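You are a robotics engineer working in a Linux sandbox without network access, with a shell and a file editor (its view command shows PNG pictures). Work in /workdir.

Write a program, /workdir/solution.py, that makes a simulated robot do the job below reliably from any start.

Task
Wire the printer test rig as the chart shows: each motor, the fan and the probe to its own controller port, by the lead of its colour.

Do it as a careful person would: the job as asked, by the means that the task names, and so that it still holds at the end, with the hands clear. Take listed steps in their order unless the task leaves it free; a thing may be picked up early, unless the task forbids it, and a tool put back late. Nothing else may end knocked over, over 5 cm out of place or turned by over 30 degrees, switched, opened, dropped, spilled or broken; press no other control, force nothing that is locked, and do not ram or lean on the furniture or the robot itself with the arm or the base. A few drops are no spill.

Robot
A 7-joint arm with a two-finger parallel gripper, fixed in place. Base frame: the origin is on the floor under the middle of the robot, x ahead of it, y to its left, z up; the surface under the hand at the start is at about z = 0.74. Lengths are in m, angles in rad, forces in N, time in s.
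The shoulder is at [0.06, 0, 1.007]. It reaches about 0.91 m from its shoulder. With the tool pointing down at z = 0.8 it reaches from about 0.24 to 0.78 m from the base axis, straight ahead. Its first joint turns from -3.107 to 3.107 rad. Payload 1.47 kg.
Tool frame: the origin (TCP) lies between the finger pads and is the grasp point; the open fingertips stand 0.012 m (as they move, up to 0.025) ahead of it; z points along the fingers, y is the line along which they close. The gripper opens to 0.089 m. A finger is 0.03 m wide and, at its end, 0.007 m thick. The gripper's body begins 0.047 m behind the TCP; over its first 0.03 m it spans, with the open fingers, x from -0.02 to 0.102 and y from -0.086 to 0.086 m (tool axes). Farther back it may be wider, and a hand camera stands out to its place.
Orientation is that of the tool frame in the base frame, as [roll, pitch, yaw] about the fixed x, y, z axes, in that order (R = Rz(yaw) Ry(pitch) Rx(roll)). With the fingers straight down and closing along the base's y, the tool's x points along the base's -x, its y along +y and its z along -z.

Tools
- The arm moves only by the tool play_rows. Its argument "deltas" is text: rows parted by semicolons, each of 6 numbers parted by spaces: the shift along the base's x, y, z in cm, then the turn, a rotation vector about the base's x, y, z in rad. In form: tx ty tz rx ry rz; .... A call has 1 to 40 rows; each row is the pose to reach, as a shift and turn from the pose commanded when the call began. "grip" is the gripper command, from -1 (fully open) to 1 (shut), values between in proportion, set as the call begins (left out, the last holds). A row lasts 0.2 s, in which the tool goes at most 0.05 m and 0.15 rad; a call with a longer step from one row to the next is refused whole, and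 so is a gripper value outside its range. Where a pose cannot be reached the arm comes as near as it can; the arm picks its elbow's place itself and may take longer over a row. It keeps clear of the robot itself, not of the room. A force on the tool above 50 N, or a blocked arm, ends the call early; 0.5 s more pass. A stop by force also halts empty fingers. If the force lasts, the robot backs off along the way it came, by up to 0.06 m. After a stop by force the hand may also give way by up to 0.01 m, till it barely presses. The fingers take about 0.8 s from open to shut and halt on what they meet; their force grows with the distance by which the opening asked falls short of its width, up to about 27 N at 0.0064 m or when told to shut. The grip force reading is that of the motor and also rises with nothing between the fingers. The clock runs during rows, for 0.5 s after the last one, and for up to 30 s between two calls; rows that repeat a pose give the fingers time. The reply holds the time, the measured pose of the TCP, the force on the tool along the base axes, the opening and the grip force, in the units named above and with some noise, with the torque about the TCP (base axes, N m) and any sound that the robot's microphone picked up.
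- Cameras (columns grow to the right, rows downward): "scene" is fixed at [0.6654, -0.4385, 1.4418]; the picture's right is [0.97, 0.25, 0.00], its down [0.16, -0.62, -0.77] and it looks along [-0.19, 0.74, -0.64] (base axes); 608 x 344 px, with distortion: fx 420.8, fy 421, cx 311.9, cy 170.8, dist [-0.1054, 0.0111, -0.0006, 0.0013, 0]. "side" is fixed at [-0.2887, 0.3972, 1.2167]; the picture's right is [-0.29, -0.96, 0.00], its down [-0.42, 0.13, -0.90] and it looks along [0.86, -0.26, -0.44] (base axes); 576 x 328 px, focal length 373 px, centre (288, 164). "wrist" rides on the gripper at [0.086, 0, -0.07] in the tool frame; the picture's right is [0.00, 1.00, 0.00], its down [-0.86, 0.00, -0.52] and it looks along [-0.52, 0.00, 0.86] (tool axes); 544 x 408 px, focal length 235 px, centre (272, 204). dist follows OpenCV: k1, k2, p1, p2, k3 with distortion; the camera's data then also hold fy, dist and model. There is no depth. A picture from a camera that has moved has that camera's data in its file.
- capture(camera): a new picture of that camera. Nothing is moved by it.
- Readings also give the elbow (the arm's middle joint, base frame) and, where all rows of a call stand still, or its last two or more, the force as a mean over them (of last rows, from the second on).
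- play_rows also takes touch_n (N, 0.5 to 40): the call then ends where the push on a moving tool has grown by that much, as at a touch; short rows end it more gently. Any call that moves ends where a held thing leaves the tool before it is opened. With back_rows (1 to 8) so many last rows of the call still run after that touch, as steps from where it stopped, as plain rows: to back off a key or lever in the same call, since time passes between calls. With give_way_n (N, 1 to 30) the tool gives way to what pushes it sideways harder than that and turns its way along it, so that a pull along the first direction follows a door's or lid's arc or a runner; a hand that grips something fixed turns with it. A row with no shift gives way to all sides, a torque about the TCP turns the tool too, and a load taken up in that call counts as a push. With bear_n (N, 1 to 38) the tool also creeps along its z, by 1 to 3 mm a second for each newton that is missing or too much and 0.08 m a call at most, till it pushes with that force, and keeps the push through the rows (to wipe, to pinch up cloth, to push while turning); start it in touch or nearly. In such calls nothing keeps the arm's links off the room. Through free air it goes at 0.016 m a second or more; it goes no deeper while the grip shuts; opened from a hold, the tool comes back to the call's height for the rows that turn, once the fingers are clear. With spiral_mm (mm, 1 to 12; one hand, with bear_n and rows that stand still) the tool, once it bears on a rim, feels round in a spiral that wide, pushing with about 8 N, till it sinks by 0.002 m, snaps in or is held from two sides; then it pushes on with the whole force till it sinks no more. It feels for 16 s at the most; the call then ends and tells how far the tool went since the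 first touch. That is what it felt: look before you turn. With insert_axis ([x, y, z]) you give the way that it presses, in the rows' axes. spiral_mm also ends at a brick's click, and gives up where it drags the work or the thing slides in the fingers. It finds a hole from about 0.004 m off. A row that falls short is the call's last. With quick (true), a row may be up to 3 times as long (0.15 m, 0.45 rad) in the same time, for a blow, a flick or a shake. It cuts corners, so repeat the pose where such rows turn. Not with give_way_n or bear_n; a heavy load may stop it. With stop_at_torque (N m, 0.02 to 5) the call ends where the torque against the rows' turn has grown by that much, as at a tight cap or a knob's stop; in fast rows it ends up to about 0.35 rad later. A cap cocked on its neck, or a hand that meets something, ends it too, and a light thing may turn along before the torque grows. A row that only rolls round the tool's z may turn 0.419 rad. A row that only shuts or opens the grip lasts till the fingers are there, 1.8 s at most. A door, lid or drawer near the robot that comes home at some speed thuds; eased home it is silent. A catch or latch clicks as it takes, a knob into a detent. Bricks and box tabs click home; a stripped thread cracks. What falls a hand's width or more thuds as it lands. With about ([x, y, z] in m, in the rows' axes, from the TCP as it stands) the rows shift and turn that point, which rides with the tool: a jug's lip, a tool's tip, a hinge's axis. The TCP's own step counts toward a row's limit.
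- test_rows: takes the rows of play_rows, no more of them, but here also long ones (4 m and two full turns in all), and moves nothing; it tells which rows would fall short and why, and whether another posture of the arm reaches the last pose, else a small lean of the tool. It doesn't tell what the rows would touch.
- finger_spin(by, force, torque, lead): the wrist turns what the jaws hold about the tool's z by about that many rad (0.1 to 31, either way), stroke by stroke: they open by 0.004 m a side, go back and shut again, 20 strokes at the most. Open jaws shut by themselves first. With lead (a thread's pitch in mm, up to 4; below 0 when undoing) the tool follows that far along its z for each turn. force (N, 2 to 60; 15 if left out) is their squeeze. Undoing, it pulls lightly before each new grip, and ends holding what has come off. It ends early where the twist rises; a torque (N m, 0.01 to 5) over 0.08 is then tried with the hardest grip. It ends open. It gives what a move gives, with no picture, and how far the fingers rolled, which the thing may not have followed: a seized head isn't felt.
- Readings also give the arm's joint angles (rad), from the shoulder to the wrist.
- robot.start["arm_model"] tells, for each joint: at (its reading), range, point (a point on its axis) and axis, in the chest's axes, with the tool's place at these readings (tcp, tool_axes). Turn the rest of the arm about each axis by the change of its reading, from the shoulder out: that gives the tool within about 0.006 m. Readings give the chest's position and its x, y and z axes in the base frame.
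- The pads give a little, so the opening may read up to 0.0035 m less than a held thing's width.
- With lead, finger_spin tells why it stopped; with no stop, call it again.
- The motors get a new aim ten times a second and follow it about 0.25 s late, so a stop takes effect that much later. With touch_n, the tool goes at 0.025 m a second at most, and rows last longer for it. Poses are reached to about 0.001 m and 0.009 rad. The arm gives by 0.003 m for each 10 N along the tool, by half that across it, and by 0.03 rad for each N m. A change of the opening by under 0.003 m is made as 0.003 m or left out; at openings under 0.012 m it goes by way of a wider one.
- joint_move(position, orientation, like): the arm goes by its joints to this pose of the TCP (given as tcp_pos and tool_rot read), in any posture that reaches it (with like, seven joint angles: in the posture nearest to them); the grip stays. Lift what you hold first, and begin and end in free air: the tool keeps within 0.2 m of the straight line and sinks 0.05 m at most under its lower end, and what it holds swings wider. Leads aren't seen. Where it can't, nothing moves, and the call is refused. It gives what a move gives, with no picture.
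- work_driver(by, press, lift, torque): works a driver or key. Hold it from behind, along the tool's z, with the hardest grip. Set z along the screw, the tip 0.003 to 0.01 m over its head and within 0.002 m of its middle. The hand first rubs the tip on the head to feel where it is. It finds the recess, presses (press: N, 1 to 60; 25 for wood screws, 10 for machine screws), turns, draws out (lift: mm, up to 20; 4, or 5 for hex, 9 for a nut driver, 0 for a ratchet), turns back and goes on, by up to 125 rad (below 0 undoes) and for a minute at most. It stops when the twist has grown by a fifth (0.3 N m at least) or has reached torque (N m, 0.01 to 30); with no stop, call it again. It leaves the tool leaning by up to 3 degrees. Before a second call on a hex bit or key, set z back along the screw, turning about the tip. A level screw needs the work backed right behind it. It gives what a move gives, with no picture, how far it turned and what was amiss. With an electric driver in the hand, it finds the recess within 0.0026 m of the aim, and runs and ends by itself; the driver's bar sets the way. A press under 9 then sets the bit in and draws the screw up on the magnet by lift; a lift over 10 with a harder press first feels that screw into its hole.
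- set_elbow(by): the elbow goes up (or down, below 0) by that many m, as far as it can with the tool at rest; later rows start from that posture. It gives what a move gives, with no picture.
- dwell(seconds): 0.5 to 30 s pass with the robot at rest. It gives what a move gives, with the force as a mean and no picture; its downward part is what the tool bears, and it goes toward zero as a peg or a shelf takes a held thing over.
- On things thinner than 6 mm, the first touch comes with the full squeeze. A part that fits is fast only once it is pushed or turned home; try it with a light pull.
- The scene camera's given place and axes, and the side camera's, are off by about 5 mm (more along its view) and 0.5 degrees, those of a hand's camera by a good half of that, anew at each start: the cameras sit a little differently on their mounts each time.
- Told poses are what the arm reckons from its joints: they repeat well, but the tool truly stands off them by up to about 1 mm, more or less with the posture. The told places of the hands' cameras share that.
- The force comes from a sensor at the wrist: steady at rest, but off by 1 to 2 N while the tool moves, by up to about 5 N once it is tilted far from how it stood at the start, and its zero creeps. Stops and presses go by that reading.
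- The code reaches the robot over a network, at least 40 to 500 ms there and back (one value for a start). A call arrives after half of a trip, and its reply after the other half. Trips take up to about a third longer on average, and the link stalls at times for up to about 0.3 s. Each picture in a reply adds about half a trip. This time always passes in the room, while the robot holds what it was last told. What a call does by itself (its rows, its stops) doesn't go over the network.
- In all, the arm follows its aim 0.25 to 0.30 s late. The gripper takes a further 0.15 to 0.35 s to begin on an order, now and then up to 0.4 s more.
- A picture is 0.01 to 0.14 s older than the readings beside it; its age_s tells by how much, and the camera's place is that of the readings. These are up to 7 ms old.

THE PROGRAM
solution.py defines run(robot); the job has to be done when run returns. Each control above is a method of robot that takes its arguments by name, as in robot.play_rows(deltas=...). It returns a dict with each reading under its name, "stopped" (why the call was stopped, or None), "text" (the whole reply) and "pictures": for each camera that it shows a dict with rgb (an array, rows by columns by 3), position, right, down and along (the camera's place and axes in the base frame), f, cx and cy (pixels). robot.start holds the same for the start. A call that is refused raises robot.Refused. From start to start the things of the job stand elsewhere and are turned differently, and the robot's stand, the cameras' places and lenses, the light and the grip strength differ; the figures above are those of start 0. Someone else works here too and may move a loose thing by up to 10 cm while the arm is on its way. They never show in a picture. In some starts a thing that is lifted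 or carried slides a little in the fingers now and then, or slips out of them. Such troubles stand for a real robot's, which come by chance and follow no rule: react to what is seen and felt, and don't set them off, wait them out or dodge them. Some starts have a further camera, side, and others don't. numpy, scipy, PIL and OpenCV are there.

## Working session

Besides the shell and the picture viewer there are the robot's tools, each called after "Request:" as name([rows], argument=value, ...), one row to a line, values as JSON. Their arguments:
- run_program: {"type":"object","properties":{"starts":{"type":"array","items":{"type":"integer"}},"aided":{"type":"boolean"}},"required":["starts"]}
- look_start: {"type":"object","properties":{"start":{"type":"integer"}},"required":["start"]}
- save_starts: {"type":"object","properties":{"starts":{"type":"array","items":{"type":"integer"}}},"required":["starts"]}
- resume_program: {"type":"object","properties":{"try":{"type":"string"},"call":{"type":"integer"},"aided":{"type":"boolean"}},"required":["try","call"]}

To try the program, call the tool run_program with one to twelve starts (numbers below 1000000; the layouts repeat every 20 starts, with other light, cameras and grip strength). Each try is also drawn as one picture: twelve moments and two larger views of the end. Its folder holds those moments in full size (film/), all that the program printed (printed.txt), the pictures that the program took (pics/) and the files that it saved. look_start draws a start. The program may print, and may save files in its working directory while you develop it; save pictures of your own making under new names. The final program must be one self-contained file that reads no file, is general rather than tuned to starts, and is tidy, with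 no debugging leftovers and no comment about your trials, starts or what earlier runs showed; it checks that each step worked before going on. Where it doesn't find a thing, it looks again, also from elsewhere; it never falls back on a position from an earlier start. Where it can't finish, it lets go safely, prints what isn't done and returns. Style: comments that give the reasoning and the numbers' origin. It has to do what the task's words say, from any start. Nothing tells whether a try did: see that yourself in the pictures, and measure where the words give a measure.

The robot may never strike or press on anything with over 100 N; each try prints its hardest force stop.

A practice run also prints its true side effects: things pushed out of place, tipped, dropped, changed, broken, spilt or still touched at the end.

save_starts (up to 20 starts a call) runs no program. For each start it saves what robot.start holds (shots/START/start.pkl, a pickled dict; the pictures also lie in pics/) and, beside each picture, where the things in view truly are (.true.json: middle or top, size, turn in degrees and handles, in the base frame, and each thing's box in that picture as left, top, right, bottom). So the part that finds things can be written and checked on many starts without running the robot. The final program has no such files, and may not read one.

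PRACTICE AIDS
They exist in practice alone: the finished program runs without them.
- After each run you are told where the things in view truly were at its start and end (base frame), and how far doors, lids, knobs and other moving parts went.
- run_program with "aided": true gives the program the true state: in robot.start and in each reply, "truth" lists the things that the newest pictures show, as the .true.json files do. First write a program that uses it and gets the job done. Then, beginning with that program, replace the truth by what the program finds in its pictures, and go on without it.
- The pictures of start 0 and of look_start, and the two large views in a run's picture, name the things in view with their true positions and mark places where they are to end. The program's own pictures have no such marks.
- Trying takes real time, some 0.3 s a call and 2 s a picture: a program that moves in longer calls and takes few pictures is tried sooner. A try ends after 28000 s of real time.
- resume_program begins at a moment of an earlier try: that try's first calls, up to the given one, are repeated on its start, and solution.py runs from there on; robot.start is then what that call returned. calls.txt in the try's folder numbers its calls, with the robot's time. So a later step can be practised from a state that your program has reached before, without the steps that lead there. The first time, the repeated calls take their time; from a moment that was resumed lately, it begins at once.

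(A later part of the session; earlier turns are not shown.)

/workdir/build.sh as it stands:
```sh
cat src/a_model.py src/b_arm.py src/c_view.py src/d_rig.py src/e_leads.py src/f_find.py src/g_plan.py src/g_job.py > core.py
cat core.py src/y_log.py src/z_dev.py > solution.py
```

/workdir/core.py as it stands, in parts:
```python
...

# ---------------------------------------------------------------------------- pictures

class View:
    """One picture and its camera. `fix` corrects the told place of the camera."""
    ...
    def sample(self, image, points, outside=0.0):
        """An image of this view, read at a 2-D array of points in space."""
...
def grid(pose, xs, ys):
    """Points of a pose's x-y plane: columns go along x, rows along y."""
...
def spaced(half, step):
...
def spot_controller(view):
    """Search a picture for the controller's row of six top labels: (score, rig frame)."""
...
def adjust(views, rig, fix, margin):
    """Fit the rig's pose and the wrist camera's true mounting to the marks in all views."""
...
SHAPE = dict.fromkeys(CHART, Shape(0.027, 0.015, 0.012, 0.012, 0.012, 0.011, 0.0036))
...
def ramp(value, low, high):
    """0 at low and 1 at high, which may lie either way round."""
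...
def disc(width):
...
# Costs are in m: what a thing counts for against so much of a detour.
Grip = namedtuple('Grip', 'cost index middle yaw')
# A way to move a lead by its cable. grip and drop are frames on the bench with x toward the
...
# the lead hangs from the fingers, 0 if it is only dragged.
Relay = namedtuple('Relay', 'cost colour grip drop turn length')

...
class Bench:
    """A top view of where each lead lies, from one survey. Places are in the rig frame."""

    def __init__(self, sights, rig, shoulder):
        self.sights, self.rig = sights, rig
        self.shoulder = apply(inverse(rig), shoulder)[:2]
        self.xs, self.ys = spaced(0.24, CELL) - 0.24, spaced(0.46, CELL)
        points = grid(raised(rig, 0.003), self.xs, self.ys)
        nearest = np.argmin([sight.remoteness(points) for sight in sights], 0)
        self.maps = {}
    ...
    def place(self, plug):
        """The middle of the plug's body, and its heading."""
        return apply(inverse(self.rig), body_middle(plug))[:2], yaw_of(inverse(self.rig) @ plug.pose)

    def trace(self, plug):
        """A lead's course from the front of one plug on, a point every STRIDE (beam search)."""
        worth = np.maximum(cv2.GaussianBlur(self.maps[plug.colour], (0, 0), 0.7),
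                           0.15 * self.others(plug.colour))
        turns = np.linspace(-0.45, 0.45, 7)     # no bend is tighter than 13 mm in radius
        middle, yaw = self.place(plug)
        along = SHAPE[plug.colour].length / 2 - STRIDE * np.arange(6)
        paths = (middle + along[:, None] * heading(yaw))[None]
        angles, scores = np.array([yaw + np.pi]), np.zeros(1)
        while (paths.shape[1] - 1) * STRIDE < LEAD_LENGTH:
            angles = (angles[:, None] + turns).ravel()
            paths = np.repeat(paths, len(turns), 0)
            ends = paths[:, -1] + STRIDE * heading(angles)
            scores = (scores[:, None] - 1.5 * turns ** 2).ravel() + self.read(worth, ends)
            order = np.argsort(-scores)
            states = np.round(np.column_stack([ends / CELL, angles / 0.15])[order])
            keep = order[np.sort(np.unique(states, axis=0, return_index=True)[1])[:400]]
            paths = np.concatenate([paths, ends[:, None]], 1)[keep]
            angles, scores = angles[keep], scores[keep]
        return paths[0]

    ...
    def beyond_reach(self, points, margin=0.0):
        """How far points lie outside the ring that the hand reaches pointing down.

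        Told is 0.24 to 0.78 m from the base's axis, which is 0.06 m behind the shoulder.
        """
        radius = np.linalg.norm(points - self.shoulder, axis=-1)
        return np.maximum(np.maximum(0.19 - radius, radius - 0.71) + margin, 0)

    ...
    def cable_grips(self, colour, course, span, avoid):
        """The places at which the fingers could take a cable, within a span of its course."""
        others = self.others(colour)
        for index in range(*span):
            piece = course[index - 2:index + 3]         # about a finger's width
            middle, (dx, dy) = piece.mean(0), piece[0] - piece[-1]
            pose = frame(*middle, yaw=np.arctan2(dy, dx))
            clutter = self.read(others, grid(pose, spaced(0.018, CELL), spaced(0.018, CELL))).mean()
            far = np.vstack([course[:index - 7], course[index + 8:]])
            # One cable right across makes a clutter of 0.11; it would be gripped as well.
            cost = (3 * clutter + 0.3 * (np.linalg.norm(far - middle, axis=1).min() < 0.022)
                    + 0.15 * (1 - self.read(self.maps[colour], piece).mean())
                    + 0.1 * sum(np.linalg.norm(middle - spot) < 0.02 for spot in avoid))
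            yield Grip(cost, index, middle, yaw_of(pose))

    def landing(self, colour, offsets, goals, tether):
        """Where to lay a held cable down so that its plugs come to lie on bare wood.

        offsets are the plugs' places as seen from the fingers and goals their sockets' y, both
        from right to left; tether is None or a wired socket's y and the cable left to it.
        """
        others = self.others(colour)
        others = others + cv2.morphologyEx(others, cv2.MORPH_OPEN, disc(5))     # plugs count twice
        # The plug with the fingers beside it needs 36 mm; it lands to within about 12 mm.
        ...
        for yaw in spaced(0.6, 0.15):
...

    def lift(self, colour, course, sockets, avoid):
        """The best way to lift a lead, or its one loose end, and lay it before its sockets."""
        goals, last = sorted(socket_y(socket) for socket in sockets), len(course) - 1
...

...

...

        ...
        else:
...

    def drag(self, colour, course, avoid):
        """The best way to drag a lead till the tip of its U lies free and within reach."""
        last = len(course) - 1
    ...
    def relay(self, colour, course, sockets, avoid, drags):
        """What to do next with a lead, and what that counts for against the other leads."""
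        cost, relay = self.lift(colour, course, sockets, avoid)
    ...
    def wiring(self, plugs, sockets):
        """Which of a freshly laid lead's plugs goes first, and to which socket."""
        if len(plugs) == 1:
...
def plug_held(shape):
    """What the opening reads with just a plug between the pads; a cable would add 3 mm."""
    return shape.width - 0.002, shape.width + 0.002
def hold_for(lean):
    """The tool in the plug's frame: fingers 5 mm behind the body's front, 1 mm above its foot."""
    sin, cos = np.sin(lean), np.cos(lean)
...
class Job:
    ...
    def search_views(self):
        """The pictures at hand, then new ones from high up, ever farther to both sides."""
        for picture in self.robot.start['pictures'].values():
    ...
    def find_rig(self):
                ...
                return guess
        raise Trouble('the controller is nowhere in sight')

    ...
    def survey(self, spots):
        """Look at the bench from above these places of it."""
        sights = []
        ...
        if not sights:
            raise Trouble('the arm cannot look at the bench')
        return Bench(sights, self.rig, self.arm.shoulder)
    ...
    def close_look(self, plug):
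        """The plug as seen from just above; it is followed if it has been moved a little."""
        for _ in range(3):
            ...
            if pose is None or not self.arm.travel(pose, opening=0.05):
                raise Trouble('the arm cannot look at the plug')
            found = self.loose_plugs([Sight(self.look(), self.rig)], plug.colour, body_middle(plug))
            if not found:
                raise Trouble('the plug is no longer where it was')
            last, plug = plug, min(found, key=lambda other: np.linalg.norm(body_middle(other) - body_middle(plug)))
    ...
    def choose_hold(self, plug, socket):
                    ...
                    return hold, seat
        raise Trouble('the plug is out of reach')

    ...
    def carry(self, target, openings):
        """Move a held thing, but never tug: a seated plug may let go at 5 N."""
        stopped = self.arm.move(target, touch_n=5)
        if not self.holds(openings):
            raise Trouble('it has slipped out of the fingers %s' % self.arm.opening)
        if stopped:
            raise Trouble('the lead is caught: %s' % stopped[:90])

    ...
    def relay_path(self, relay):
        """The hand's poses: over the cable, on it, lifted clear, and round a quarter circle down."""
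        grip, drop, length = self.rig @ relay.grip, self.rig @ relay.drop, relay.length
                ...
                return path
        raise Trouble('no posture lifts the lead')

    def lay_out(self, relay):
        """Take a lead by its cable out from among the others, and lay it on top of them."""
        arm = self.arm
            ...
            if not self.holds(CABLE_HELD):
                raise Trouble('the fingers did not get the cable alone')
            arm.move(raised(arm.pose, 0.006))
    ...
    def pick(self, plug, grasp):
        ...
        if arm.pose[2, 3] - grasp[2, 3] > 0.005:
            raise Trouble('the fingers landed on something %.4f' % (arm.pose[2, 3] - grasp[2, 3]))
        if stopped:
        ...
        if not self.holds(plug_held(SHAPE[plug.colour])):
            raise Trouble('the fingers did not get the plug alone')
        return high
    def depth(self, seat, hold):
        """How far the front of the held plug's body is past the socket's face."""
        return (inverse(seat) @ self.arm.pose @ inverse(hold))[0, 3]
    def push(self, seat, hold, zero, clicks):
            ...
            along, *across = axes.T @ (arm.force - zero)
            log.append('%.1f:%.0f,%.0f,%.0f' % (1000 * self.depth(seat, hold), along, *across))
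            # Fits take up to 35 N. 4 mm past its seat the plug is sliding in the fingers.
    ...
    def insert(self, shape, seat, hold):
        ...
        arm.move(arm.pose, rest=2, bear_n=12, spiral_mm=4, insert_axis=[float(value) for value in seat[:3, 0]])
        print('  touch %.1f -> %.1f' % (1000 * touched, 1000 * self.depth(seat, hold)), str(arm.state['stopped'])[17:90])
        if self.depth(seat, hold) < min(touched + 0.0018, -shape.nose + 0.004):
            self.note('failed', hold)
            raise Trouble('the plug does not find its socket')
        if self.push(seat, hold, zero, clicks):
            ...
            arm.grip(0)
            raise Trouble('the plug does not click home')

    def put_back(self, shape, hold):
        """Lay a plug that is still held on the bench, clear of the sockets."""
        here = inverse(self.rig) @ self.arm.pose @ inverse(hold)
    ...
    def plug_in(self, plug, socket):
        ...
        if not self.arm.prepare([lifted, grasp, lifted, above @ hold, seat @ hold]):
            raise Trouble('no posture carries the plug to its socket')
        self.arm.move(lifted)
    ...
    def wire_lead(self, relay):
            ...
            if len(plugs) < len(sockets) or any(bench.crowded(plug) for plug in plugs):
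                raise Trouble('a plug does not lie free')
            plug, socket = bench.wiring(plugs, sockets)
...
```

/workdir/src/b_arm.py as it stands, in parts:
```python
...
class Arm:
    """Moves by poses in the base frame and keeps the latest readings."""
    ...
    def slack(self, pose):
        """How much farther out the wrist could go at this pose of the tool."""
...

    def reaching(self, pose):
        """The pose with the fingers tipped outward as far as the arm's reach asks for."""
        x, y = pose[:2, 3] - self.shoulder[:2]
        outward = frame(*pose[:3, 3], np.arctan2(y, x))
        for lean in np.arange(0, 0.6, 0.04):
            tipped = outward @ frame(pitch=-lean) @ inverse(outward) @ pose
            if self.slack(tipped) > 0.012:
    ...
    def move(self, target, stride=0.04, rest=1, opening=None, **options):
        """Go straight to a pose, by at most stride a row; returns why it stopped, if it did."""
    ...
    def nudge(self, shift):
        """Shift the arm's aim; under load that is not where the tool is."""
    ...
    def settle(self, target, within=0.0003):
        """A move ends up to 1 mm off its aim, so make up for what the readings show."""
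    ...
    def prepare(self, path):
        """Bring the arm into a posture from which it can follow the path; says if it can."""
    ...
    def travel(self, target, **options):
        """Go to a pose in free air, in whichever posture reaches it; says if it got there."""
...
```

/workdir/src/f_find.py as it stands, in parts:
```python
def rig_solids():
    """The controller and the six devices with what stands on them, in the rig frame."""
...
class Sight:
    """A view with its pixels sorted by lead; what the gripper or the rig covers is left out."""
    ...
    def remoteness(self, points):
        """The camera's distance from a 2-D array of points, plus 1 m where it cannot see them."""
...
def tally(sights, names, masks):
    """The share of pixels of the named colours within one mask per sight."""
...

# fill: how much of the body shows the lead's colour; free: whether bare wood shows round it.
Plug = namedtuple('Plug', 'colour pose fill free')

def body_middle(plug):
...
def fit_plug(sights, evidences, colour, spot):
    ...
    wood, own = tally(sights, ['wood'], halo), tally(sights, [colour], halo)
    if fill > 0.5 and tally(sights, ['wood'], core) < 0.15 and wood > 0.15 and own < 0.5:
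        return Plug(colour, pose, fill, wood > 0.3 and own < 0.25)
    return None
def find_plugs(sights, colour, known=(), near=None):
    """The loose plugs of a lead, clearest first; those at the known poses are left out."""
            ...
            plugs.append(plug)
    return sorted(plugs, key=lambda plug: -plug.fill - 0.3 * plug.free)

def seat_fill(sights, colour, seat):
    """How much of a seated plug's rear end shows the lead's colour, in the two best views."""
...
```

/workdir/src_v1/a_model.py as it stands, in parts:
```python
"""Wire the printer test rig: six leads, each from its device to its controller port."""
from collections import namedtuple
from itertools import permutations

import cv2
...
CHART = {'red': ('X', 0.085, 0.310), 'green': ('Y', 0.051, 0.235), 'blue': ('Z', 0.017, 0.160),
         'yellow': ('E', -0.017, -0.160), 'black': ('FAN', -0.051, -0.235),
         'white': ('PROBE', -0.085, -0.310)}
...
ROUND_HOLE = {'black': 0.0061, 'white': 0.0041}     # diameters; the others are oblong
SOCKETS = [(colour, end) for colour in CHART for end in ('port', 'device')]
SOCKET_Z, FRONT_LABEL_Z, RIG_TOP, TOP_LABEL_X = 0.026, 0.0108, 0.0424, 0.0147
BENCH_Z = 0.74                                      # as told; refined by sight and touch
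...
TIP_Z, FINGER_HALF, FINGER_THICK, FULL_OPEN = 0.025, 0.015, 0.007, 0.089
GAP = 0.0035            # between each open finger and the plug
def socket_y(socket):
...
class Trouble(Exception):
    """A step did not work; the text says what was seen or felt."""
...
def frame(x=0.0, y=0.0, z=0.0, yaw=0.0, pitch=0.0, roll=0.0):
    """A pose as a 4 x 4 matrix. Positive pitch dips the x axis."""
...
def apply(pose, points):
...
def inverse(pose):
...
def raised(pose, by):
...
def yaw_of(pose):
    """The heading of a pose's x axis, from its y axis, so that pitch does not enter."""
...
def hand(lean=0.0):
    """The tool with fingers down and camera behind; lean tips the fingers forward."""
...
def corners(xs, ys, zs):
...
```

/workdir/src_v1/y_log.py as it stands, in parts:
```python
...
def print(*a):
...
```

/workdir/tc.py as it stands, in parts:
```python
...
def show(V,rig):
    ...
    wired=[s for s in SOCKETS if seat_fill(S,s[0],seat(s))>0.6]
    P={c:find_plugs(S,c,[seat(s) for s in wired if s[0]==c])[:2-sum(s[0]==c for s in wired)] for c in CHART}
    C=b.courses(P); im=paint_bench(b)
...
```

View /workdir/v/a.png

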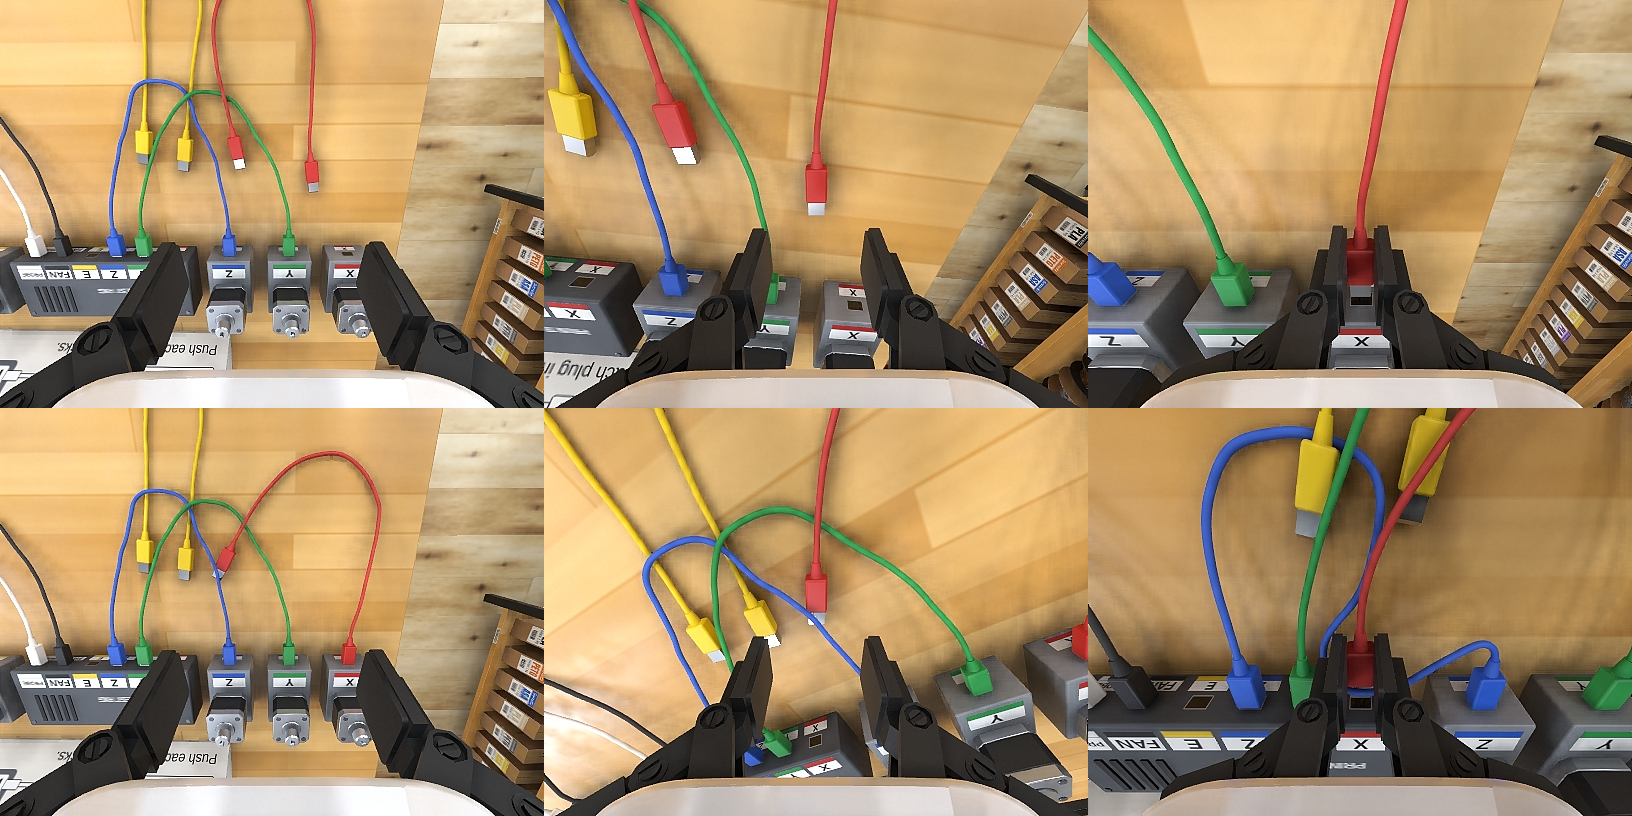

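```bash
cd /workdir && cp -r src src_v2 && python3 - <<'E'
import re
def sub(path, old, new, count=1):
    s=open(path).read()
    assert old in s, (path, old[:60])
    open(path,'w').write(s.replace(old,new,count))

sub('src/a_model.py','from itertools import permutations\n','')
# ---- arm
sub('src/b_arm.py','''    def reaching(self, pose):
        """The pose with the fingers tipped outward as far as the arm's reach asks for."""
        x, y = pose[:2, 3] - self.shoulder[:2]
        outward = frame(*pose[:3, 3], np.arctan2(y, x))
''','''    def reaching(self, pose):
        """The pose tipped outward about the fingertips, as far as the arm's reach asks for."""
        tips = apply(pose, (0, 0, TIP_Z))
        x, y = tips[:2] - self.shoulder[:2]
        outward = frame(*tips, np.arctan2(y, x))
''')
# ---- find
sub('src/f_find.py','''# fill: how much of the body shows the lead's colour; free: whether bare wood shows round it.
Plug = namedtuple('Plug', 'colour pose fill free')''','''# clearness: how much of the body shows the lead's colour, and more if bare wood lies round it.
Plug = namedtuple('Plug', 'colour pose clearness')''')
sub('src/f_find.py','return Plug(colour, pose, fill, wood > 0.3 and own < 0.25)','return Plug(colour, pose, fill + 0.3 * (wood > 0.3 and own < 0.25))')
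sub('src/f_find.py','key=lambda plug: -plug.fill - 0.3 * plug.free)','key=lambda plug: -plug.clearness)')
sub('src/f_find.py','''    if fill > 0.5 and tally(sights, ['wood'], core) < 0.15 and wood > 0.15 and own < 0.5:
''','''    plausible = fill > 0.5 and tally(sights, ['wood'], core) < 0.15 and wood > 0.15 and own < 0.5
    # What seems to lie right at the rig's front is a label's colour bar.
    if plausible and apply(inverse(sights[0].rig) @ pose, (-shape.length / 2, 0, 0))[0] < -0.01:
''')
E
cat > src/g_plan.py <<'E'


# ---------------------------------------------------------------------------- the bench

LEAD_LENGTH = 0.46              # between the fronts of a lead's two plug bodies
CELL, STRIDE = 0.002, 0.006     # the grain of the top view, and of a traced cable
EDGE_X, EDGE_Y = -0.33, 0.39    # the bench's front and left edges, in the rig frame
PLUGGED_X = -0.045              # plugged-in plugs and their sleeves stand out to here

# Costs are in m: what a thing counts for against so much of a detour.
Grip = namedtuple('Grip', 'cost index middle yaw')
# A way to move a lead by its cable. grip and drop are frames on the bench with x toward the
# plugs; the cable runs through the fingers at the angle turn to that. length is how much of
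# the lead hangs from the fingers, 0 if it is only dragged.
Relay = namedtuple('Relay', 'cost colour grip drop turn length')


class Record:
    """What has been tried with one lead, so that a step that failed is not just repeated."""

    def __init__(self):
        self.drags, self.missed_grips, self.poor_drops = 0, [], []

    @property
    def failures(self):
        return len(self.missed_grips) + len(self.poor_drops)


def heading(angle):
    return np.stack([np.cos(angle), np.sin(angle)], -1)


def repeats(points, spots):
    """For each point, how many of the spots lie within 0.02 m of it."""
    return sum(np.linalg.norm(points - spot, axis=-1) < 0.02 for spot in spots)


def plugs_only(top):
    """A top view without the cables: only what is 10 mm wide is left."""
    return cv2.morphologyEx(top, cv2.MORPH_OPEN, disc(5))


class Bench:
    """A top view of where each lead lies, from one survey. Places are in the rig frame."""

    def __init__(self, sights, rig, shoulder):
        self.sights, self.rig = sights, rig
        self.shoulder = apply(inverse(rig), shoulder)[:2]
        self.xs, self.ys = spaced(0.24, CELL) - 0.24, spaced(0.46, CELL)
        points = grid(raised(rig, 0.003), self.xs, self.ys)
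        nearest = np.argmin([sight.remoteness(points) for sight in sights], 0)
        self.seen = {}
        for colour in CHART:
            top = np.choose(nearest, [sight.view.sample(sight.colours[colour] * sight.clear, points)
                                      for sight in sights])
            # What is wider than two plugs, or faint, is the floor or the robot's foot.
            self.seen[colour] = ramp(cv2.morphologyEx(top, cv2.MORPH_TOPHAT, disc(17)), 0.35, 0.75)
        self.lying = dict(self.seen)    # once a lead is traced, with its hidden stretches too
        self.inside = np.float32((self.xs > EDGE_X + 0.02) & (self.ys[:, None] < EDGE_Y - 0.01))

    def cells(self, points):
        return ((np.asarray(points)[..., :2] - (self.xs[0], self.ys[0])) / CELL).astype(np.float32)

    def read(self, image, points):
        cells = self.cells(points)
        values = cv2.remap(image, cells.reshape(1, -1, 2), None, cv2.INTER_LINEAR)
        return values.reshape(cells.shape[:-1])

    def others(self, colour):
        return np.max([self.lying[other] for other in CHART if other != colour], 0)

    def place(self, plug):
        """The middle of the plug's body, and its heading."""
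        return apply(inverse(self.rig), body_middle(plug))[:2], yaw_of(inverse(self.rig) @ plug.pose)

    def thickest(self, colour):
        """Where a lead's plug may be if none shows its outline: a list of one place or none."""
        level = cv2.blur(self.seen[colour] * self.inside * (self.xs < PLUGGED_X), (7, 7))
        row, column = np.unravel_index(level.argmax(), level.shape)
        return [(np.array([self.xs[column], self.ys[row]]), 0.0)] if level.max() > 0.4 else []

    def trace(self, colour, middle, yaw):
        """A lead's course from the front of one plug on, a point every STRIDE (beam search)."""
        worth = np.maximum(cv2.GaussianBlur(self.seen[colour], (0, 0), 0.7), 0.15 * self.others(colour))
        turns = np.linspace(-0.45, 0.45, 7)     # no bend is tighter than 13 mm in radius
        # Two plugs that touch are seen as one with a wrong heading, so all headings get a chance.
        angles = yaw + np.pi + np.arange(12) * np.pi / 6
        along = STRIDE * np.arange(6) - SHAPE[colour].length / 2
        paths = middle + along[:, None] * heading(angles)[:, None]
        scores = self.read(worth, paths).sum(1) + 5 * (angles == angles[0])
        while (paths.shape[1] - 1) * STRIDE < LEAD_LENGTH:
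            angles = (angles[:, None] + turns).ravel()
            paths = np.repeat(paths, len(turns), 0)
            ends = paths[:, -1] + STRIDE * heading(angles)
            scores = (scores[:, None] - 1.5 * turns ** 2).ravel() + self.read(worth, ends)
            order = np.argsort(-scores)
            states = np.round(np.column_stack([ends / CELL, angles / 0.15])[order])
            keep = order[np.sort(np.unique(states, axis=0, return_index=True)[1])[:400]]
            paths = np.concatenate([paths, ends[:, None]], 1)[keep]
            angles, scores = angles[keep], scores[keep]
        return paths[0]

    def courses(self, plugs):
        """Trace each lead from its loose plugs. Beyond the bench only these courses count."""
        courses = {}
        for colour, found in plugs.items():
            traces = [self.trace(colour, *start) for start in list(map(self.place, found)) or self.thickest(colour)]
            if traces:
                courses[colour] = max(traces, key=lambda course: self.read(self.seen[colour], course).sum())
        for colour in CHART:
            line = np.zeros_like(self.inside)
            if colour in courses:
                cv2.polylines(line, [np.int32(self.cells(courses[colour]) + 0.5)], False, 1.0, 2)
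            self.seen[colour] = self.seen[colour] * np.maximum(self.inside, cv2.dilate(line, disc(3)))
            self.lying[colour] = np.maximum(self.seen[colour], 0.7 * line)
        return courses

    def beyond_reach(self, points, margin=0.0):
        """How far points lie outside the ring that the hand reaches pointing down.

        Told is 0.24 to 0.78 m from the base's axis, which is 0.06 m behind the shoulder.
        """
        radius = np.linalg.norm(points - self.shoulder, axis=-1)
        return np.maximum(np.maximum(0.19 - radius, radius - 0.71) + margin, 0)

    def hampered(self, plug):
        """Whether a plug lies among the plugged-in ones, or another where the fingers would land."""
        pose = inverse(self.rig) @ plug.pose
        inner = SHAPE[plug.colour].width / 2 + GAP
        lands = np.linspace(inner + 0.001, inner + FINGER_THICK, 4)
        points = grid(pose, spaced(FINGER_HALF, CELL) - 0.02, np.r_[-lands, lands])
        thick = plugs_only(np.max(list(self.seen.values()), 0))
        return pose[0, 3] > PLUGGED_X or self.read(thick, points).mean() > 0.08

    def cable_grips(self, colour, course, span, record):
        """The places at which the fingers could take a cable, within a span of its course."""
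        others = self.others(colour)
        for index in range(*span):
            piece = course[index - 2:index + 3]         # about a finger's width
            middle, (dx, dy) = piece.mean(0), piece[0] - piece[-1]
            pose = frame(*middle, yaw=np.arctan2(dy, dx))
            clutter = self.read(others, grid(pose, spaced(0.018, CELL), spaced(0.018, CELL))).mean()
            far = np.vstack([course[:index - 7], course[index + 8:]])
            # One cable right across makes a clutter of 0.11; it would be gripped as well.
            cost = (3 * clutter + 0.3 * (np.linalg.norm(far - middle, axis=1).min() < 0.022)
                    + 0.15 * (1 - self.read(self.seen[colour], piece).mean())
                    + 10 * max(middle[0] + FINGER_HALF - PLUGGED_X, 0)
                    + 0.1 * repeats(middle, record.missed_grips))
            yield Grip(cost, index, middle, yaw_of(pose))

    def landing(self, colour, offsets, goals, tether, record):
        """Where to lay a held cable down so that its plugs come to lie on bare wood.

        offsets are the plugs' places as seen from the fingers and goals their sockets' y, both
        from right to left; tether is None or a wired socket's y and the cable left to it.
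        """
        others = self.others(colour)
        # The plug with the fingers beside it needs 38 mm; it lands to within about 15 mm.
        clutter = cv2.blur(cv2.blur(others + plugs_only(others), (19, 19)), (13, 15))
        x, y = np.meshgrid(np.arange(-0.36, -0.1, 0.005), spaced(0.34, 0.005))
        hands, options = np.column_stack([x.ravel(), y.ravel()]), []
        for yaw in spaced(0.6, 0.15):
            cost = 0.08 * abs(yaw) + 5 * self.beyond_reach(hands) + 0.04 * repeats(hands, record.poor_drops)
            if tether:
                cost += 5 * np.maximum(np.linalg.norm(hands - (0, tether[0]), axis=1) - tether[1], 0)
            for offset, goal in zip(offsets, goals):
                spots = hands + frame(yaw=yaw)[:2, :2] @ offset
                cost += (1.5 * self.read(clutter, spots) + 5 * self.beyond_reach(spots)
                         + 0.5 * abs(spots[:, 1] - goal) + 0.25 * abs(spots[:, 0] + 0.1)
                         + 5 * np.maximum(spots[:, 0] + 0.075, 0) + 5 * np.maximum(abs(spots[:, 1]) - 0.33, 0))
            options.append((cost.min(), frame(*hands[cost.argmin()], yaw=yaw)))
        cost, pose = min(options, key=lambda option: option[0])
        # The plugs cannot be nearer to their sockets than the spread of the laid lead allows.
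        return cost - 0.5 * abs(np.ptp(goals) - np.ptp([offset[1] for offset in offsets])), pose

    def lift(self, colour, course, sockets, record):
        """The best way to lift a lead, or its one loose end, and lay it before its sockets."""
        goals, last = sorted(socket_y(socket) for socket in sockets), len(course) - 1
        whole = len(sockets) == 2
        ends = course[[0, last]] if whole else course[:1]

        def facing(grip):
            dx, dy = ends.mean(0) - grip.middle
            return np.arctan2(dy, dx)

        def cost(grip):
            # A lead keeps its shape. Held anywhere but at the tip of its U it lands twisted.
            skew = abs(np.cos(grip.yaw - facing(grip))) if whole else 0.0
            return (grip.cost + STRIDE * abs(grip.index - (last / 2 if whole else 12))
                    + 0.7 * max(skew - 0.4, 0) + 12 * self.beyond_reach(grip.middle))

        grip = min(self.cable_grips(colour, course, (22, last - 21) if whole else (10, 30), record), key=cost)
        pose = frame(*grip.middle, yaw=facing(grip))
        if whole:
            # Laid down, the U is 0.1 m wide, and its bend takes up 33 mm of each strand.
            side = np.copysign(0.05, (ends[0] - ends[1]) @ pose[:2, 1])
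            offsets = [(STRIDE * grip.index - 0.046, side), (STRIDE * (last - grip.index) - 0.046, -side)]
            offsets, tether = sorted(offsets, key=lambda offset: offset[1]), None
        else:
            offsets = [(STRIDE * grip.index - 0.018, 0.0)]
            tether = sum(CHART[colour][1:]) - goals[0], STRIDE * (last - grip.index) - 0.09
        more, drop = self.landing(colour, offsets, goals, tether, record)
        length = max(offset[0] for offset in offsets) + 0.035
        return cost(grip), Relay(more, colour, pose, drop, grip.yaw - facing(grip), length)

    def drag(self, colour, course, record):
        """The best way to drag a lead till the tip of its U lies free and within reach."""
        last = len(course) - 1
        tip = course[last // 2 - 3:last // 2 + 4].mean(0)

        def cost(grip):
            return grip.cost + 0.4 * STRIDE * abs(grip.index - last / 2) + 2 * self.beyond_reach(grip.middle)

        grip = min(self.cable_grips(colour, course, (10, last - 9), record), key=cost)
        shifts = np.stack(np.meshgrid(*[spaced(0.14, 0.01)] * 2), -1).reshape(-1, 2)
        ends = course[[0, last], 0][:, None] + shifts[:, 0]
        # The tip lags behind the fingers, so it is given 0.04 m to spare all round.
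        costs = (0.3 * abs(np.linalg.norm(shifts, axis=1) - 0.07)
                 + 3 * self.read(cv2.blur(self.others(colour), (40, 40)), tip + shifts)
                 + 5 * self.beyond_reach(tip + shifts, 0.04) + 5 * self.beyond_reach(grip.middle + shifts)
                 + 5 * np.maximum(EDGE_X - 0.03 - tip[0] - shifts[:, 0], 0)
                 + 5 * np.maximum(abs(tip[1] + shifts[:, 1]) - 0.34, 0)
                 + 10 * np.maximum(grip.middle[0] + shifts[:, 0] + FINGER_HALF - PLUGGED_X, 0)
                 + 5 * np.maximum(ends.max(0) + 0.02, 0) + 5 * np.maximum(EDGE_X + 0.1 - ends.min(0), 0))
        drop = frame(*(grip.middle + shifts[costs.argmin()]), yaw=grip.yaw)
        return cost(grip), Relay(0.0, colour, frame(*grip.middle, yaw=grip.yaw), drop, 0.0, 0.0)

    def relay(self, colour, course, sockets, record):
        """What to do next with a lead, and what that counts for against the other leads."""
        cost, relay = self.lift(colour, course, sockets, record)
        if len(sockets) == 2:
            drag_cost, drag = self.drag(colour, course, record)
            # A drag is an extra step, and the less promising the more often it has been tried.
            if drag_cost + 0.16 + 0.12 * record.drags < cost:
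                cost, relay = drag_cost + 0.16, drag
            # A half wired lead comes first, then one whose tip lies where wired leads will hang.
            cost += 0.4 - 1.5 * max(course[len(course) // 2, 0] + 0.25, 0)
        # A lead that lies over this one is likely to be dragged along.
        covered = STRIDE * self.read(self.others(colour), course).sum()
        return relay._replace(cost=relay.cost + cost + 3 * covered + 0.1 * record.failures)

    def wiring(self, plugs, sockets):
        """Which of a freshly laid lead's plugs goes first, and to which socket."""
        if len(plugs) == 1:
            return plugs[0], sockets[0]
        ahead = sum(heading(self.place(plug)[1]) for plug in plugs)
        plugs = sorted(plugs, key=lambda plug: self.place(plug)[0] @ (-ahead[1], ahead[0]))
        sockets = sorted(sockets, key=socket_y)

        def cost(index):
            x, y = self.place(plugs[1 - index])[0]
            beyond = (2 * index - 1) * (socket_y(sockets[index]) - y)
            # The first plug must not pass its twin, and should drag it as little as can be.
            return np.hypot(x, beyond) + 1.0 * (beyond < 0.03)

        index = min((0, 1), key=cost)
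        return plugs[index], sockets[index]
E
cat > src/g_job.py <<'E'


# ---------------------------------------------------------------------------- the job

CARRY_Z = 0.05          # a carried plug's middle above the bench: it clears the plugged-in ones
MOST_STEPS = 40         # a step lays out one lead; six are needed if nothing goes amiss
# What the opening reads with one 4 mm cable between the pads, which give; two read more.
CABLE_GRIPPED, CABLE_HELD = (0.001, 0.005), (0.0003, 0.005)


def plug_held(shape):
    """What the opening reads with just a plug between the pads; a cable would add 3 mm."""
    return shape.width - 0.002, shape.width + 0.002


def hold_for(lean):
    """The tool in the plug's frame: fingers 5 mm behind the body's front, 1 mm above its foot."""
    sin, cos = np.sin(lean), np.cos(lean)
    return frame(-0.005 - TIP_Z * sin - FINGER_HALF * cos, 0,
                 -0.005 + TIP_Z * cos + FINGER_HALF * sin) @ hand(lean)


# Points on the hand's hull: the fingertips, the knuckles of the nearly shut gripper, the camera.
HAND_POINTS = np.vstack([corners((-FINGER_HALF, FINGER_HALF), (-0.018, 0.018), (TIP_Z,)),
                         corners((-0.022, 0.022), np.linspace(-0.068, 0.068, 9), (-0.045,)),
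                         corners(np.linspace(0.03, 0.104, 5), np.linspace(-0.048, 0.048, 7), (-0.045,))])


class Job:
    def __init__(self, robot):
        self.robot = robot
        self.arm = Arm(robot)
        self.fix = np.eye(4)
        self.mount = inverse(self.arm.pose) @ View(robot.start['pictures']['wrist']).told
        self.rig = None
        self.wired = set()          # sockets whose plug has clicked and is still seen there
        self.entered = set()        # sockets that a plug has gone into, home or not
        self.records = {colour: Record() for colour in CHART}

    # ------------------------------------------------------------------------ looking

    def look(self):
        picture = self.robot.capture(camera='wrist')['pictures']['wrist']
        return View(picture, self.fix, self.mount, self.arm.opening)

    def look_from(self, spot, lean=0.0):
        return self.look() if self.arm.travel(self.arm.reaching(spot @ hand(lean))) else None

    def search_views(self):
        """The pictures at hand, then new ones from high up, ever farther to both sides."""
        for picture in self.robot.start['pictures'].values():
            yield View(picture)
        x, y = self.robot.start['tcp_pos'][:2]
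        for swing in (0.0, 0.6, -0.6, 1.2, -1.2):
            view = self.look_from(frame(z=BENCH_Z + 0.35, yaw=np.arctan2(y, x) + swing) @ frame(0.45))
            if view:
                yield view

    def find_rig(self):
        self.arm.move(frame(z=max(0, BENCH_Z + 0.34 - self.arm.pose[2, 3])) @ self.arm.pose,
                      opening=FULL_OPEN)
        for view in self.search_views():
            score, guess = spot_controller(view)
            if score < 0.6:
                continue
            # Check it from above the height of the chart (0.29 m) before going any lower.
            view = self.look_from(guess @ frame(-0.16, 0, 0.34))
            score, guess = spot_controller(view) if view else (0, None)
            if score > 0.7:
                return guess
        raise Trouble('the controller is nowhere in sight')

    def measure_rig(self):
        self.rig = self.find_rig()
        self.arm.park_spot = apply(self.rig, (-0.2, 0, 0))
        views = [self.look_from(self.rig @ frame(-0.09, 0, 0.15))]
        for margin in (0.012, 0.005):
            self.rig, self.fix, count, miss = adjust(views, self.rig, self.fix, margin)
        for x, y, z, yaw, lean in ((-0.05, 0, 0.095, 0.5, 0), (-0.06, 0.235, 0.095, 0, 0.35),
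                                   (-0.06, 0.19, 0.11, 0, 0), (-0.06, 0, 0.095, 0, 0.45),
                                   (-0.05, 0, 0.095, -0.5, 0), (-0.06, -0.19, 0.11, 0, 0),
                                   (-0.06, -0.235, 0.095, 0, 0.35)):
            view = self.look_from(self.rig @ frame(x, y, z, yaw), lean)
            if view:
                views.append(view)
        for margin in (0.006, 0.003):
            self.rig, self.fix, count, miss = adjust(views, self.rig, self.fix, margin)
        print('marks', count, miss)

    def survey(self, spots):
        """Look at the bench from above these places of it."""
        sights = []
        for x, y in spots:
            # Tipped back by 0.22 rad the camera sees 0.28 m of bench, past the open fingers.
            poses = [self.rig @ frame(x - 0.04 * k, y * (1 - 0.6 * k), 0.2) @ hand(-0.22)
                     for k in np.linspace(0, 1, 11)]
            pose = next((pose for pose in poses if self.arm.slack(pose) > 0.012), poses[-1])
            if self.arm.travel(pose, opening=FULL_OPEN):
                sights.append(Sight(self.look(), self.rig))
        if not sights:
            raise Trouble('the arm cannot look at the bench')
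        return Bench(sights, self.rig, self.arm.shoulder)

    def survey_all(self, shift):
        """Look at the whole bench in three strips, which are moved sideways by shift."""
        side = 0.25 if apply(inverse(self.rig), self.arm.pose[:3, 3])[1] > 0 else -0.25
        return self.survey([(x, y + shift) for x, y in ((-0.09, side), (-0.25, side), (-0.25, 0),
                                                        (-0.09, 0), (-0.09, -side), (-0.25, -side))])

    def seat(self, socket):
        return self.rig @ frame(0, socket_y(socket), SOCKET_Z)

    def open_sockets(self, colour):
        return [socket for socket in SOCKETS if socket[0] == colour and socket not in self.wired]

    def loose_plugs(self, sights, colour, near=None):
        seats = [self.seat(socket) for socket in self.wired if socket[0] == colour]
        return find_plugs(sights, colour, seats, near)[:2 - len(seats)]

    def close_look(self, plug):
        """The plug as seen from just above; it is followed if it has been moved a little."""
        for _ in range(3):
            poses = (self.arm.reaching(raised(plug.pose, up) @ hand()) for up in (0.075, 0.115))
            pose = next((pose for pose in poses if self.clear_of_rig(pose)), None)
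            if pose is None or not self.arm.travel(pose, opening=0.05):
                raise Trouble('the arm cannot look at the plug')
            found = self.loose_plugs([Sight(self.look(), self.rig)], plug.colour, body_middle(plug))
            if not found:
                raise Trouble('the plug is no longer where it was')
            last, plug = plug, min(found, key=lambda other: np.linalg.norm(body_middle(other) - body_middle(plug)))
            if np.linalg.norm(plug.pose[:3, 3] - last.pose[:3, 3]) < 0.008:
                break
        return plug

    # ------------------------------------------------------------------------ holding

    def clear_of_rig(self, pose):
        points = apply(inverse(self.rig) @ pose, HAND_POINTS)
        return not any(((points > solid.min(0)) & (points < solid.max(0))).all(1).any() for solid in rig_solids())

    def choose_hold(self, socket, places=()):
        """The plainest hold on a plug that suits its socket and these places, and its pose there.

        The hand may lean forward for reach, and a round plug may go in rolled.
        """
        rolls = spaced(0.4, 0.1) if socket[0] in ROUND_HOLE else (0,)
        options = sorted(((lean, roll) for lean in np.arange(0, 0.53, 0.04) for roll in rolls),
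                         key=lambda option: option[0] + 0.6 * abs(option[1]))
        for margin in (0.02, 0.006):
            for lean, roll in options:
                hold, seat = hold_for(lean), self.seat(socket) @ frame(roll=roll)
                poses = [place @ hold for place in (*places, seat @ frame(0.003))]
                if all(self.arm.slack(pose) > margin and self.clear_of_rig(pose) for pose in poses):
                    return hold, seat
        raise Trouble('the plug is out of reach')

    def holds(self, openings):
        return openings[0] < self.arm.opening < openings[1]

    def carry(self, target, openings):
        """Move a held thing, but never tug: a seated plug may let go at 5 N."""
        stopped = self.arm.move(target, touch_n=5)
        if not self.holds(openings):
            raise Trouble('it has slipped out of the fingers')
        if stopped:
            raise Trouble('the lead is caught')

    def let_go(self, opening):
        self.arm.grip(opening)
        self.arm.move(raised(self.arm.pose, 0.05))

    def note(self, *args):
        pass

    # ------------------------------------------------------------------------ laying a lead out

    def relay_path(self, relay):
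        """The hand's poses: over the cable, on it, lifted clear, and round a quarter circle down."""
        grip, drop, length = self.rig @ relay.grip, self.rig @ relay.drop, relay.length
        spots = [raised(grip, 0.03), grip]
        if length:
            top = length + 0.07     # the plugs then hang 0.05 m over the bench
            # The lead is lifted well inside the bench's edge, in case it slips.
            inward = frame(max(EDGE_X + 0.09 - relay.grip[0, 3], 0), 0, top)
            spots += [self.rig @ inward @ relay.grip, drop @ frame(length, 0, top)]
            spots += [drop @ frame(length * (1 - np.sin(angle)), 0, 0.01 + length * np.cos(angle))
                      for angle in (0.3, 0.8, 1.2, np.pi / 2)]
        else:
            spots += [raised(grip, 0.015), raised(drop, 0.015)]
        paths = [[self.arm.reaching(spot @ frame(z=TIP_Z, yaw=relay.turn + flip) @ hand())
                  for spot in spots] for flip in (0, np.pi)]
        for path in sorted(paths, key=self.arm.winding):
            if all(map(self.clear_of_rig, path)) and self.arm.prepare(path):
                return path
        raise Trouble('no posture lifts the lead')

    def pinch(self, over, grip):
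        """Shut the fingers on a cable. They have to be down on the bench: its middle is 2 mm up."""
        arm, (slope_x, slope_y) = self.arm, abs(grip[2, :2])
        for opening in (0.018, 0.032):
            arm.move(over, opening=opening, rest=3)
            # The aim is under the bench's level, for a bend that droops beyond its edge.
            arm.move(raised(grip, -0.007), touch_n=3)
            lowest_corner = slope_x * FINGER_HALF + slope_y * (opening / 2 + FINGER_THICK)
            print('  land', opening, round(arm.pose[2, 3] - grip[2, 3], 4), round(lowest_corner, 4))
            # Any higher, a finger stands on the cable, and wider fingers may pass it.
            if arm.pose[2, 3] - grip[2, 3] < lowest_corner + 0.0024:
                break
        # Tipped fingers lift off the bench as they shut, unless the arm's give keeps them down.
        arm.nudge(np.array([0, 0, -0.001 - min(slope_y * opening / 2, 0.003)]))
        arm.grip(0)
        print('  cable', round(arm.pose[2, 3] - grip[2, 3], 4), arm.opening, arm.force)
        if not self.holds(CABLE_GRIPPED):
            raise Trouble('the fingers did not get the cable alone')
        arm.move(raised(arm.pose, 0.008))

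    def lay_out(self, relay):
        """Take a lead by its cable out from among the others, and lay it on top of them."""
        over, grip, *way = self.relay_path(relay)
        self.arm.move(raised(over, 0.04), opening=0.018)
        try:
            self.pinch(over, grip)
            for pose in way:
                self.carry(pose, CABLE_HELD)
            print('  laid', self.arm.opening)
        except Trouble:
            if self.holds(CABLE_HELD):
                self.arm.move(over, touch_n=8)
            raise
        finally:
            self.let_go(0.022)

    # ------------------------------------------------------------------------ plugging in

    def pick(self, plug, hold):
        """Shut the fingers on a plug's sides; returns the hold that they have got.

        If the opening is not the body's width, a cable beside it is caught too and the fingers
        pass over its 4 mm, or the cable holds the plug rolled up on an edge and they roll along.
        """
        arm, shape = self.arm, SHAPE[plug.colour]
        for roll, rise in ((0, 0), (0, 0.0045), (0.5, 0.004), (-0.5, 0.004)):
            # On an edge the body's middle is 3.5 mm higher than when it lies flat.
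            grasp = raised(plug.pose, 0.007 * abs(roll)) @ frame(roll=roll) @ raised(hold, rise)
            opening = shape.width + 2 * GAP + 0.004 * abs(roll)
            if rise:
                arm.grip(opening)
                arm.move(arm.pose @ frame(z=-0.025))
            arm.move(grasp @ frame(z=-0.025), opening=opening, rest=2)
            stopped = arm.move(grasp, touch_n=4)
            short = (inverse(arm.pose) @ grasp)[2, 3]
            if rise + short > 0.007:
                raise Trouble('the fingers landed on something %.4f' % short)
            if stopped:
                arm.move(raised(arm.pose, 0.001))
            arm.grip(0)
            print('  grip', roll, rise, bool(stopped), round(short, 4), arm.opening)
            if self.holds(plug_held(shape)):
                return raised(hold, rise + (inverse(arm.pose) @ grasp)[2, 3])
            if arm.opening < 0.008:
                break
        raise Trouble('the fingers did not get the plug alone')

    def depth(self, seat, hold):
        """How far the front of the held plug's body is past the socket's face."""
        return (inverse(seat) @ self.arm.pose @ inverse(hold))[0, 3]

    def push(self, seat, hold, zero, most):
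        """Push along the socket's axis in small steps, till a click or a force of most.

        The arm gives about 0.5 mm per newton, and not straight back, so each step also
        takes away the side load, which would wedge the plug.
        """
        arm, axes, clicks = self.arm, seat[:3, :3], self.arm.clicks
        log = []
        for _ in range(20):
            along, *across = axes.T @ (arm.force - zero)
            log.append('%.1f:%.0f,%.0f,%.0f' % (1000 * self.depth(seat, hold), along, *across))
            # 3 mm past its seat the plug is sliding in the fingers.
            if arm.clicks > clicks or -along > most or self.depth(seat, hold) > 0.003:
                break
            if arm.nudge(axes @ (np.clip((44 + along) / 6000, 0.0015, 0.003), *np.multiply(across, 0.0002))):
                break
        log.append('/' * (arm.clicks > clicks))
        for _ in range(4):
            if np.linalg.norm(arm.force - zero) < 4:
                break
            arm.nudge(0.0003 * (arm.force - zero))
        print('  push', arm.clicks > clicks, ' '.join(log))

    def insert(self, socket, seat, hold):
        """Feel the held plug into its socket and push it; says if it clicked home."""
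        arm, shape = self.arm, SHAPE[socket[0]]
        before = seat @ frame(-shape.nose - 0.007) @ hold
        self.carry(before, plug_held(shape))
        arm.settle(before)
        self.note('before', hold)
        zero, clicks = arm.force, arm.clicks
        arm.move(seat @ frame(-shape.nose + 0.005) @ hold, touch_n=3)
        touched = self.depth(seat, hold)
        self.entered.add(socket)
        arm.move(arm.pose, rest=2, bear_n=12, spiral_mm=4, insert_axis=[float(value) for value in seat[:3, 0]])
        print('  touch %.1f -> %.1f' % (1000 * touched, 1000 * self.depth(seat, hold)), arm.clicks > clicks, str(arm.state['stopped'])[17:60])
        if arm.clicks == clicks:
            if self.depth(seat, hold) < min(touched + 0.0018, -shape.nose + 0.004):
                self.note('failed', hold)
                raise Trouble('the plug does not find its socket')
            self.push(seat, hold, zero, 38)     # fits take up to 35 N
        return arm.clicks > clicks

    def put_back(self, shape, hold):
        """Lay a plug that is still held on the bench, clear of the sockets."""
        here = inverse(self.rig) @ self.arm.pose @ inverse(hold)
        x, y, z = here[:3, 3]
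        self.arm.move(self.rig @ frame(min(x, -shape.nose - 0.012) - x) @ here @ hold, touch_n=35)
        self.arm.move(self.rig @ frame(min(x, -0.06), y, 0.0065, yaw_of(here)) @ hold, touch_n=4)

    def press_home(self, socket):
        """Press on the back of a plug that is part way in; if that fails, take it out again.

        The pads hold about 32 N by friction, which is too little for the tightest fits.
        """
        arm, shape = self.arm, SHAPE[socket[0]]
        hold, seat = self.choose_hold(socket)
        behind = frame(0.005 - shape.length) @ hold
        start = seat @ frame(-shape.nose) @ behind
        if not arm.prepare([raised(start, 0.04), start, seat @ hold]):
            raise Trouble('no posture reaches the socket')
        arm.move(raised(start, 0.04), opening=shape.width + 2 * GAP, rest=3)
        self.note('short', hold)
        try:
            arm.move(start, touch_n=4)
            arm.grip(0.008)     # just wider than the sleeve
            zero, clicks = arm.force, arm.clicks
            arm.move(seat @ behind, touch_n=3)
            print('  behind', arm.opening, round(1000 * self.depth(seat, behind), 1))
            # A plug that went in askew may click only as the push is eased off.
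            for _ in range(2):
                self.push(seat, behind, zero, 43)
                if arm.clicks > clicks:
                    self.wired.add(socket)
                    return
            self.note('failed', hold)
            arm.grip(shape.width + 2 * GAP)
            arm.move(seat @ frame(-0.003) @ hold, touch_n=6)
            arm.grip(0)
            self.put_back(shape, hold)
            raise Trouble('the plug does not click home')
        finally:
            self.let_go(shape.width + 2 * GAP)

    def plug_in(self, plug, socket):
        plug, shape = self.close_look(plug), SHAPE[plug.colour]
        # The plug is first drawn back, out from under any cable that lies over its nose.
        drawn = plug.pose @ frame(-shape.nose - 0.004, 0, 0.005)
        lifted = raised(drawn, CARRY_Z - 0.011)
        hold, seat = self.choose_hold(socket, (plug.pose, lifted))
        above = raised(seat @ frame(-shape.nose - 0.014), CARRY_Z - SOCKET_Z)
        if not self.arm.prepare([pose @ hold for pose in (lifted, plug.pose, lifted, above, seat)]):
            raise Trouble('no posture carries the plug to its socket')
        self.arm.move(lifted @ hold)
        try:
            hold = self.pick(plug, hold)
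            for pose in (drawn, lifted, above):
                self.carry(pose @ hold, plug_held(shape))
            clicked = self.insert(socket, seat, hold)
        except Trouble:
            if self.holds(plug_held(shape)):
                self.put_back(shape, hold)
            raise
        finally:
            self.let_go(shape.width + 2 * GAP)
        if clicked:
            self.wired.add(socket)
        else:
            self.press_home(socket)

    # ------------------------------------------------------------------------ the whole

    def wire_laid(self, relay):
        """Plug in what is loose of a lead that has just been laid out."""
        x, y, _ = apply(relay.drop, (relay.length, 0, 0))
        while self.open_sockets(relay.colour):
            bench, sockets = self.survey([(min(x, -0.09), y)]), self.open_sockets(relay.colour)
            plugs = self.loose_plugs(bench.sights, relay.colour)
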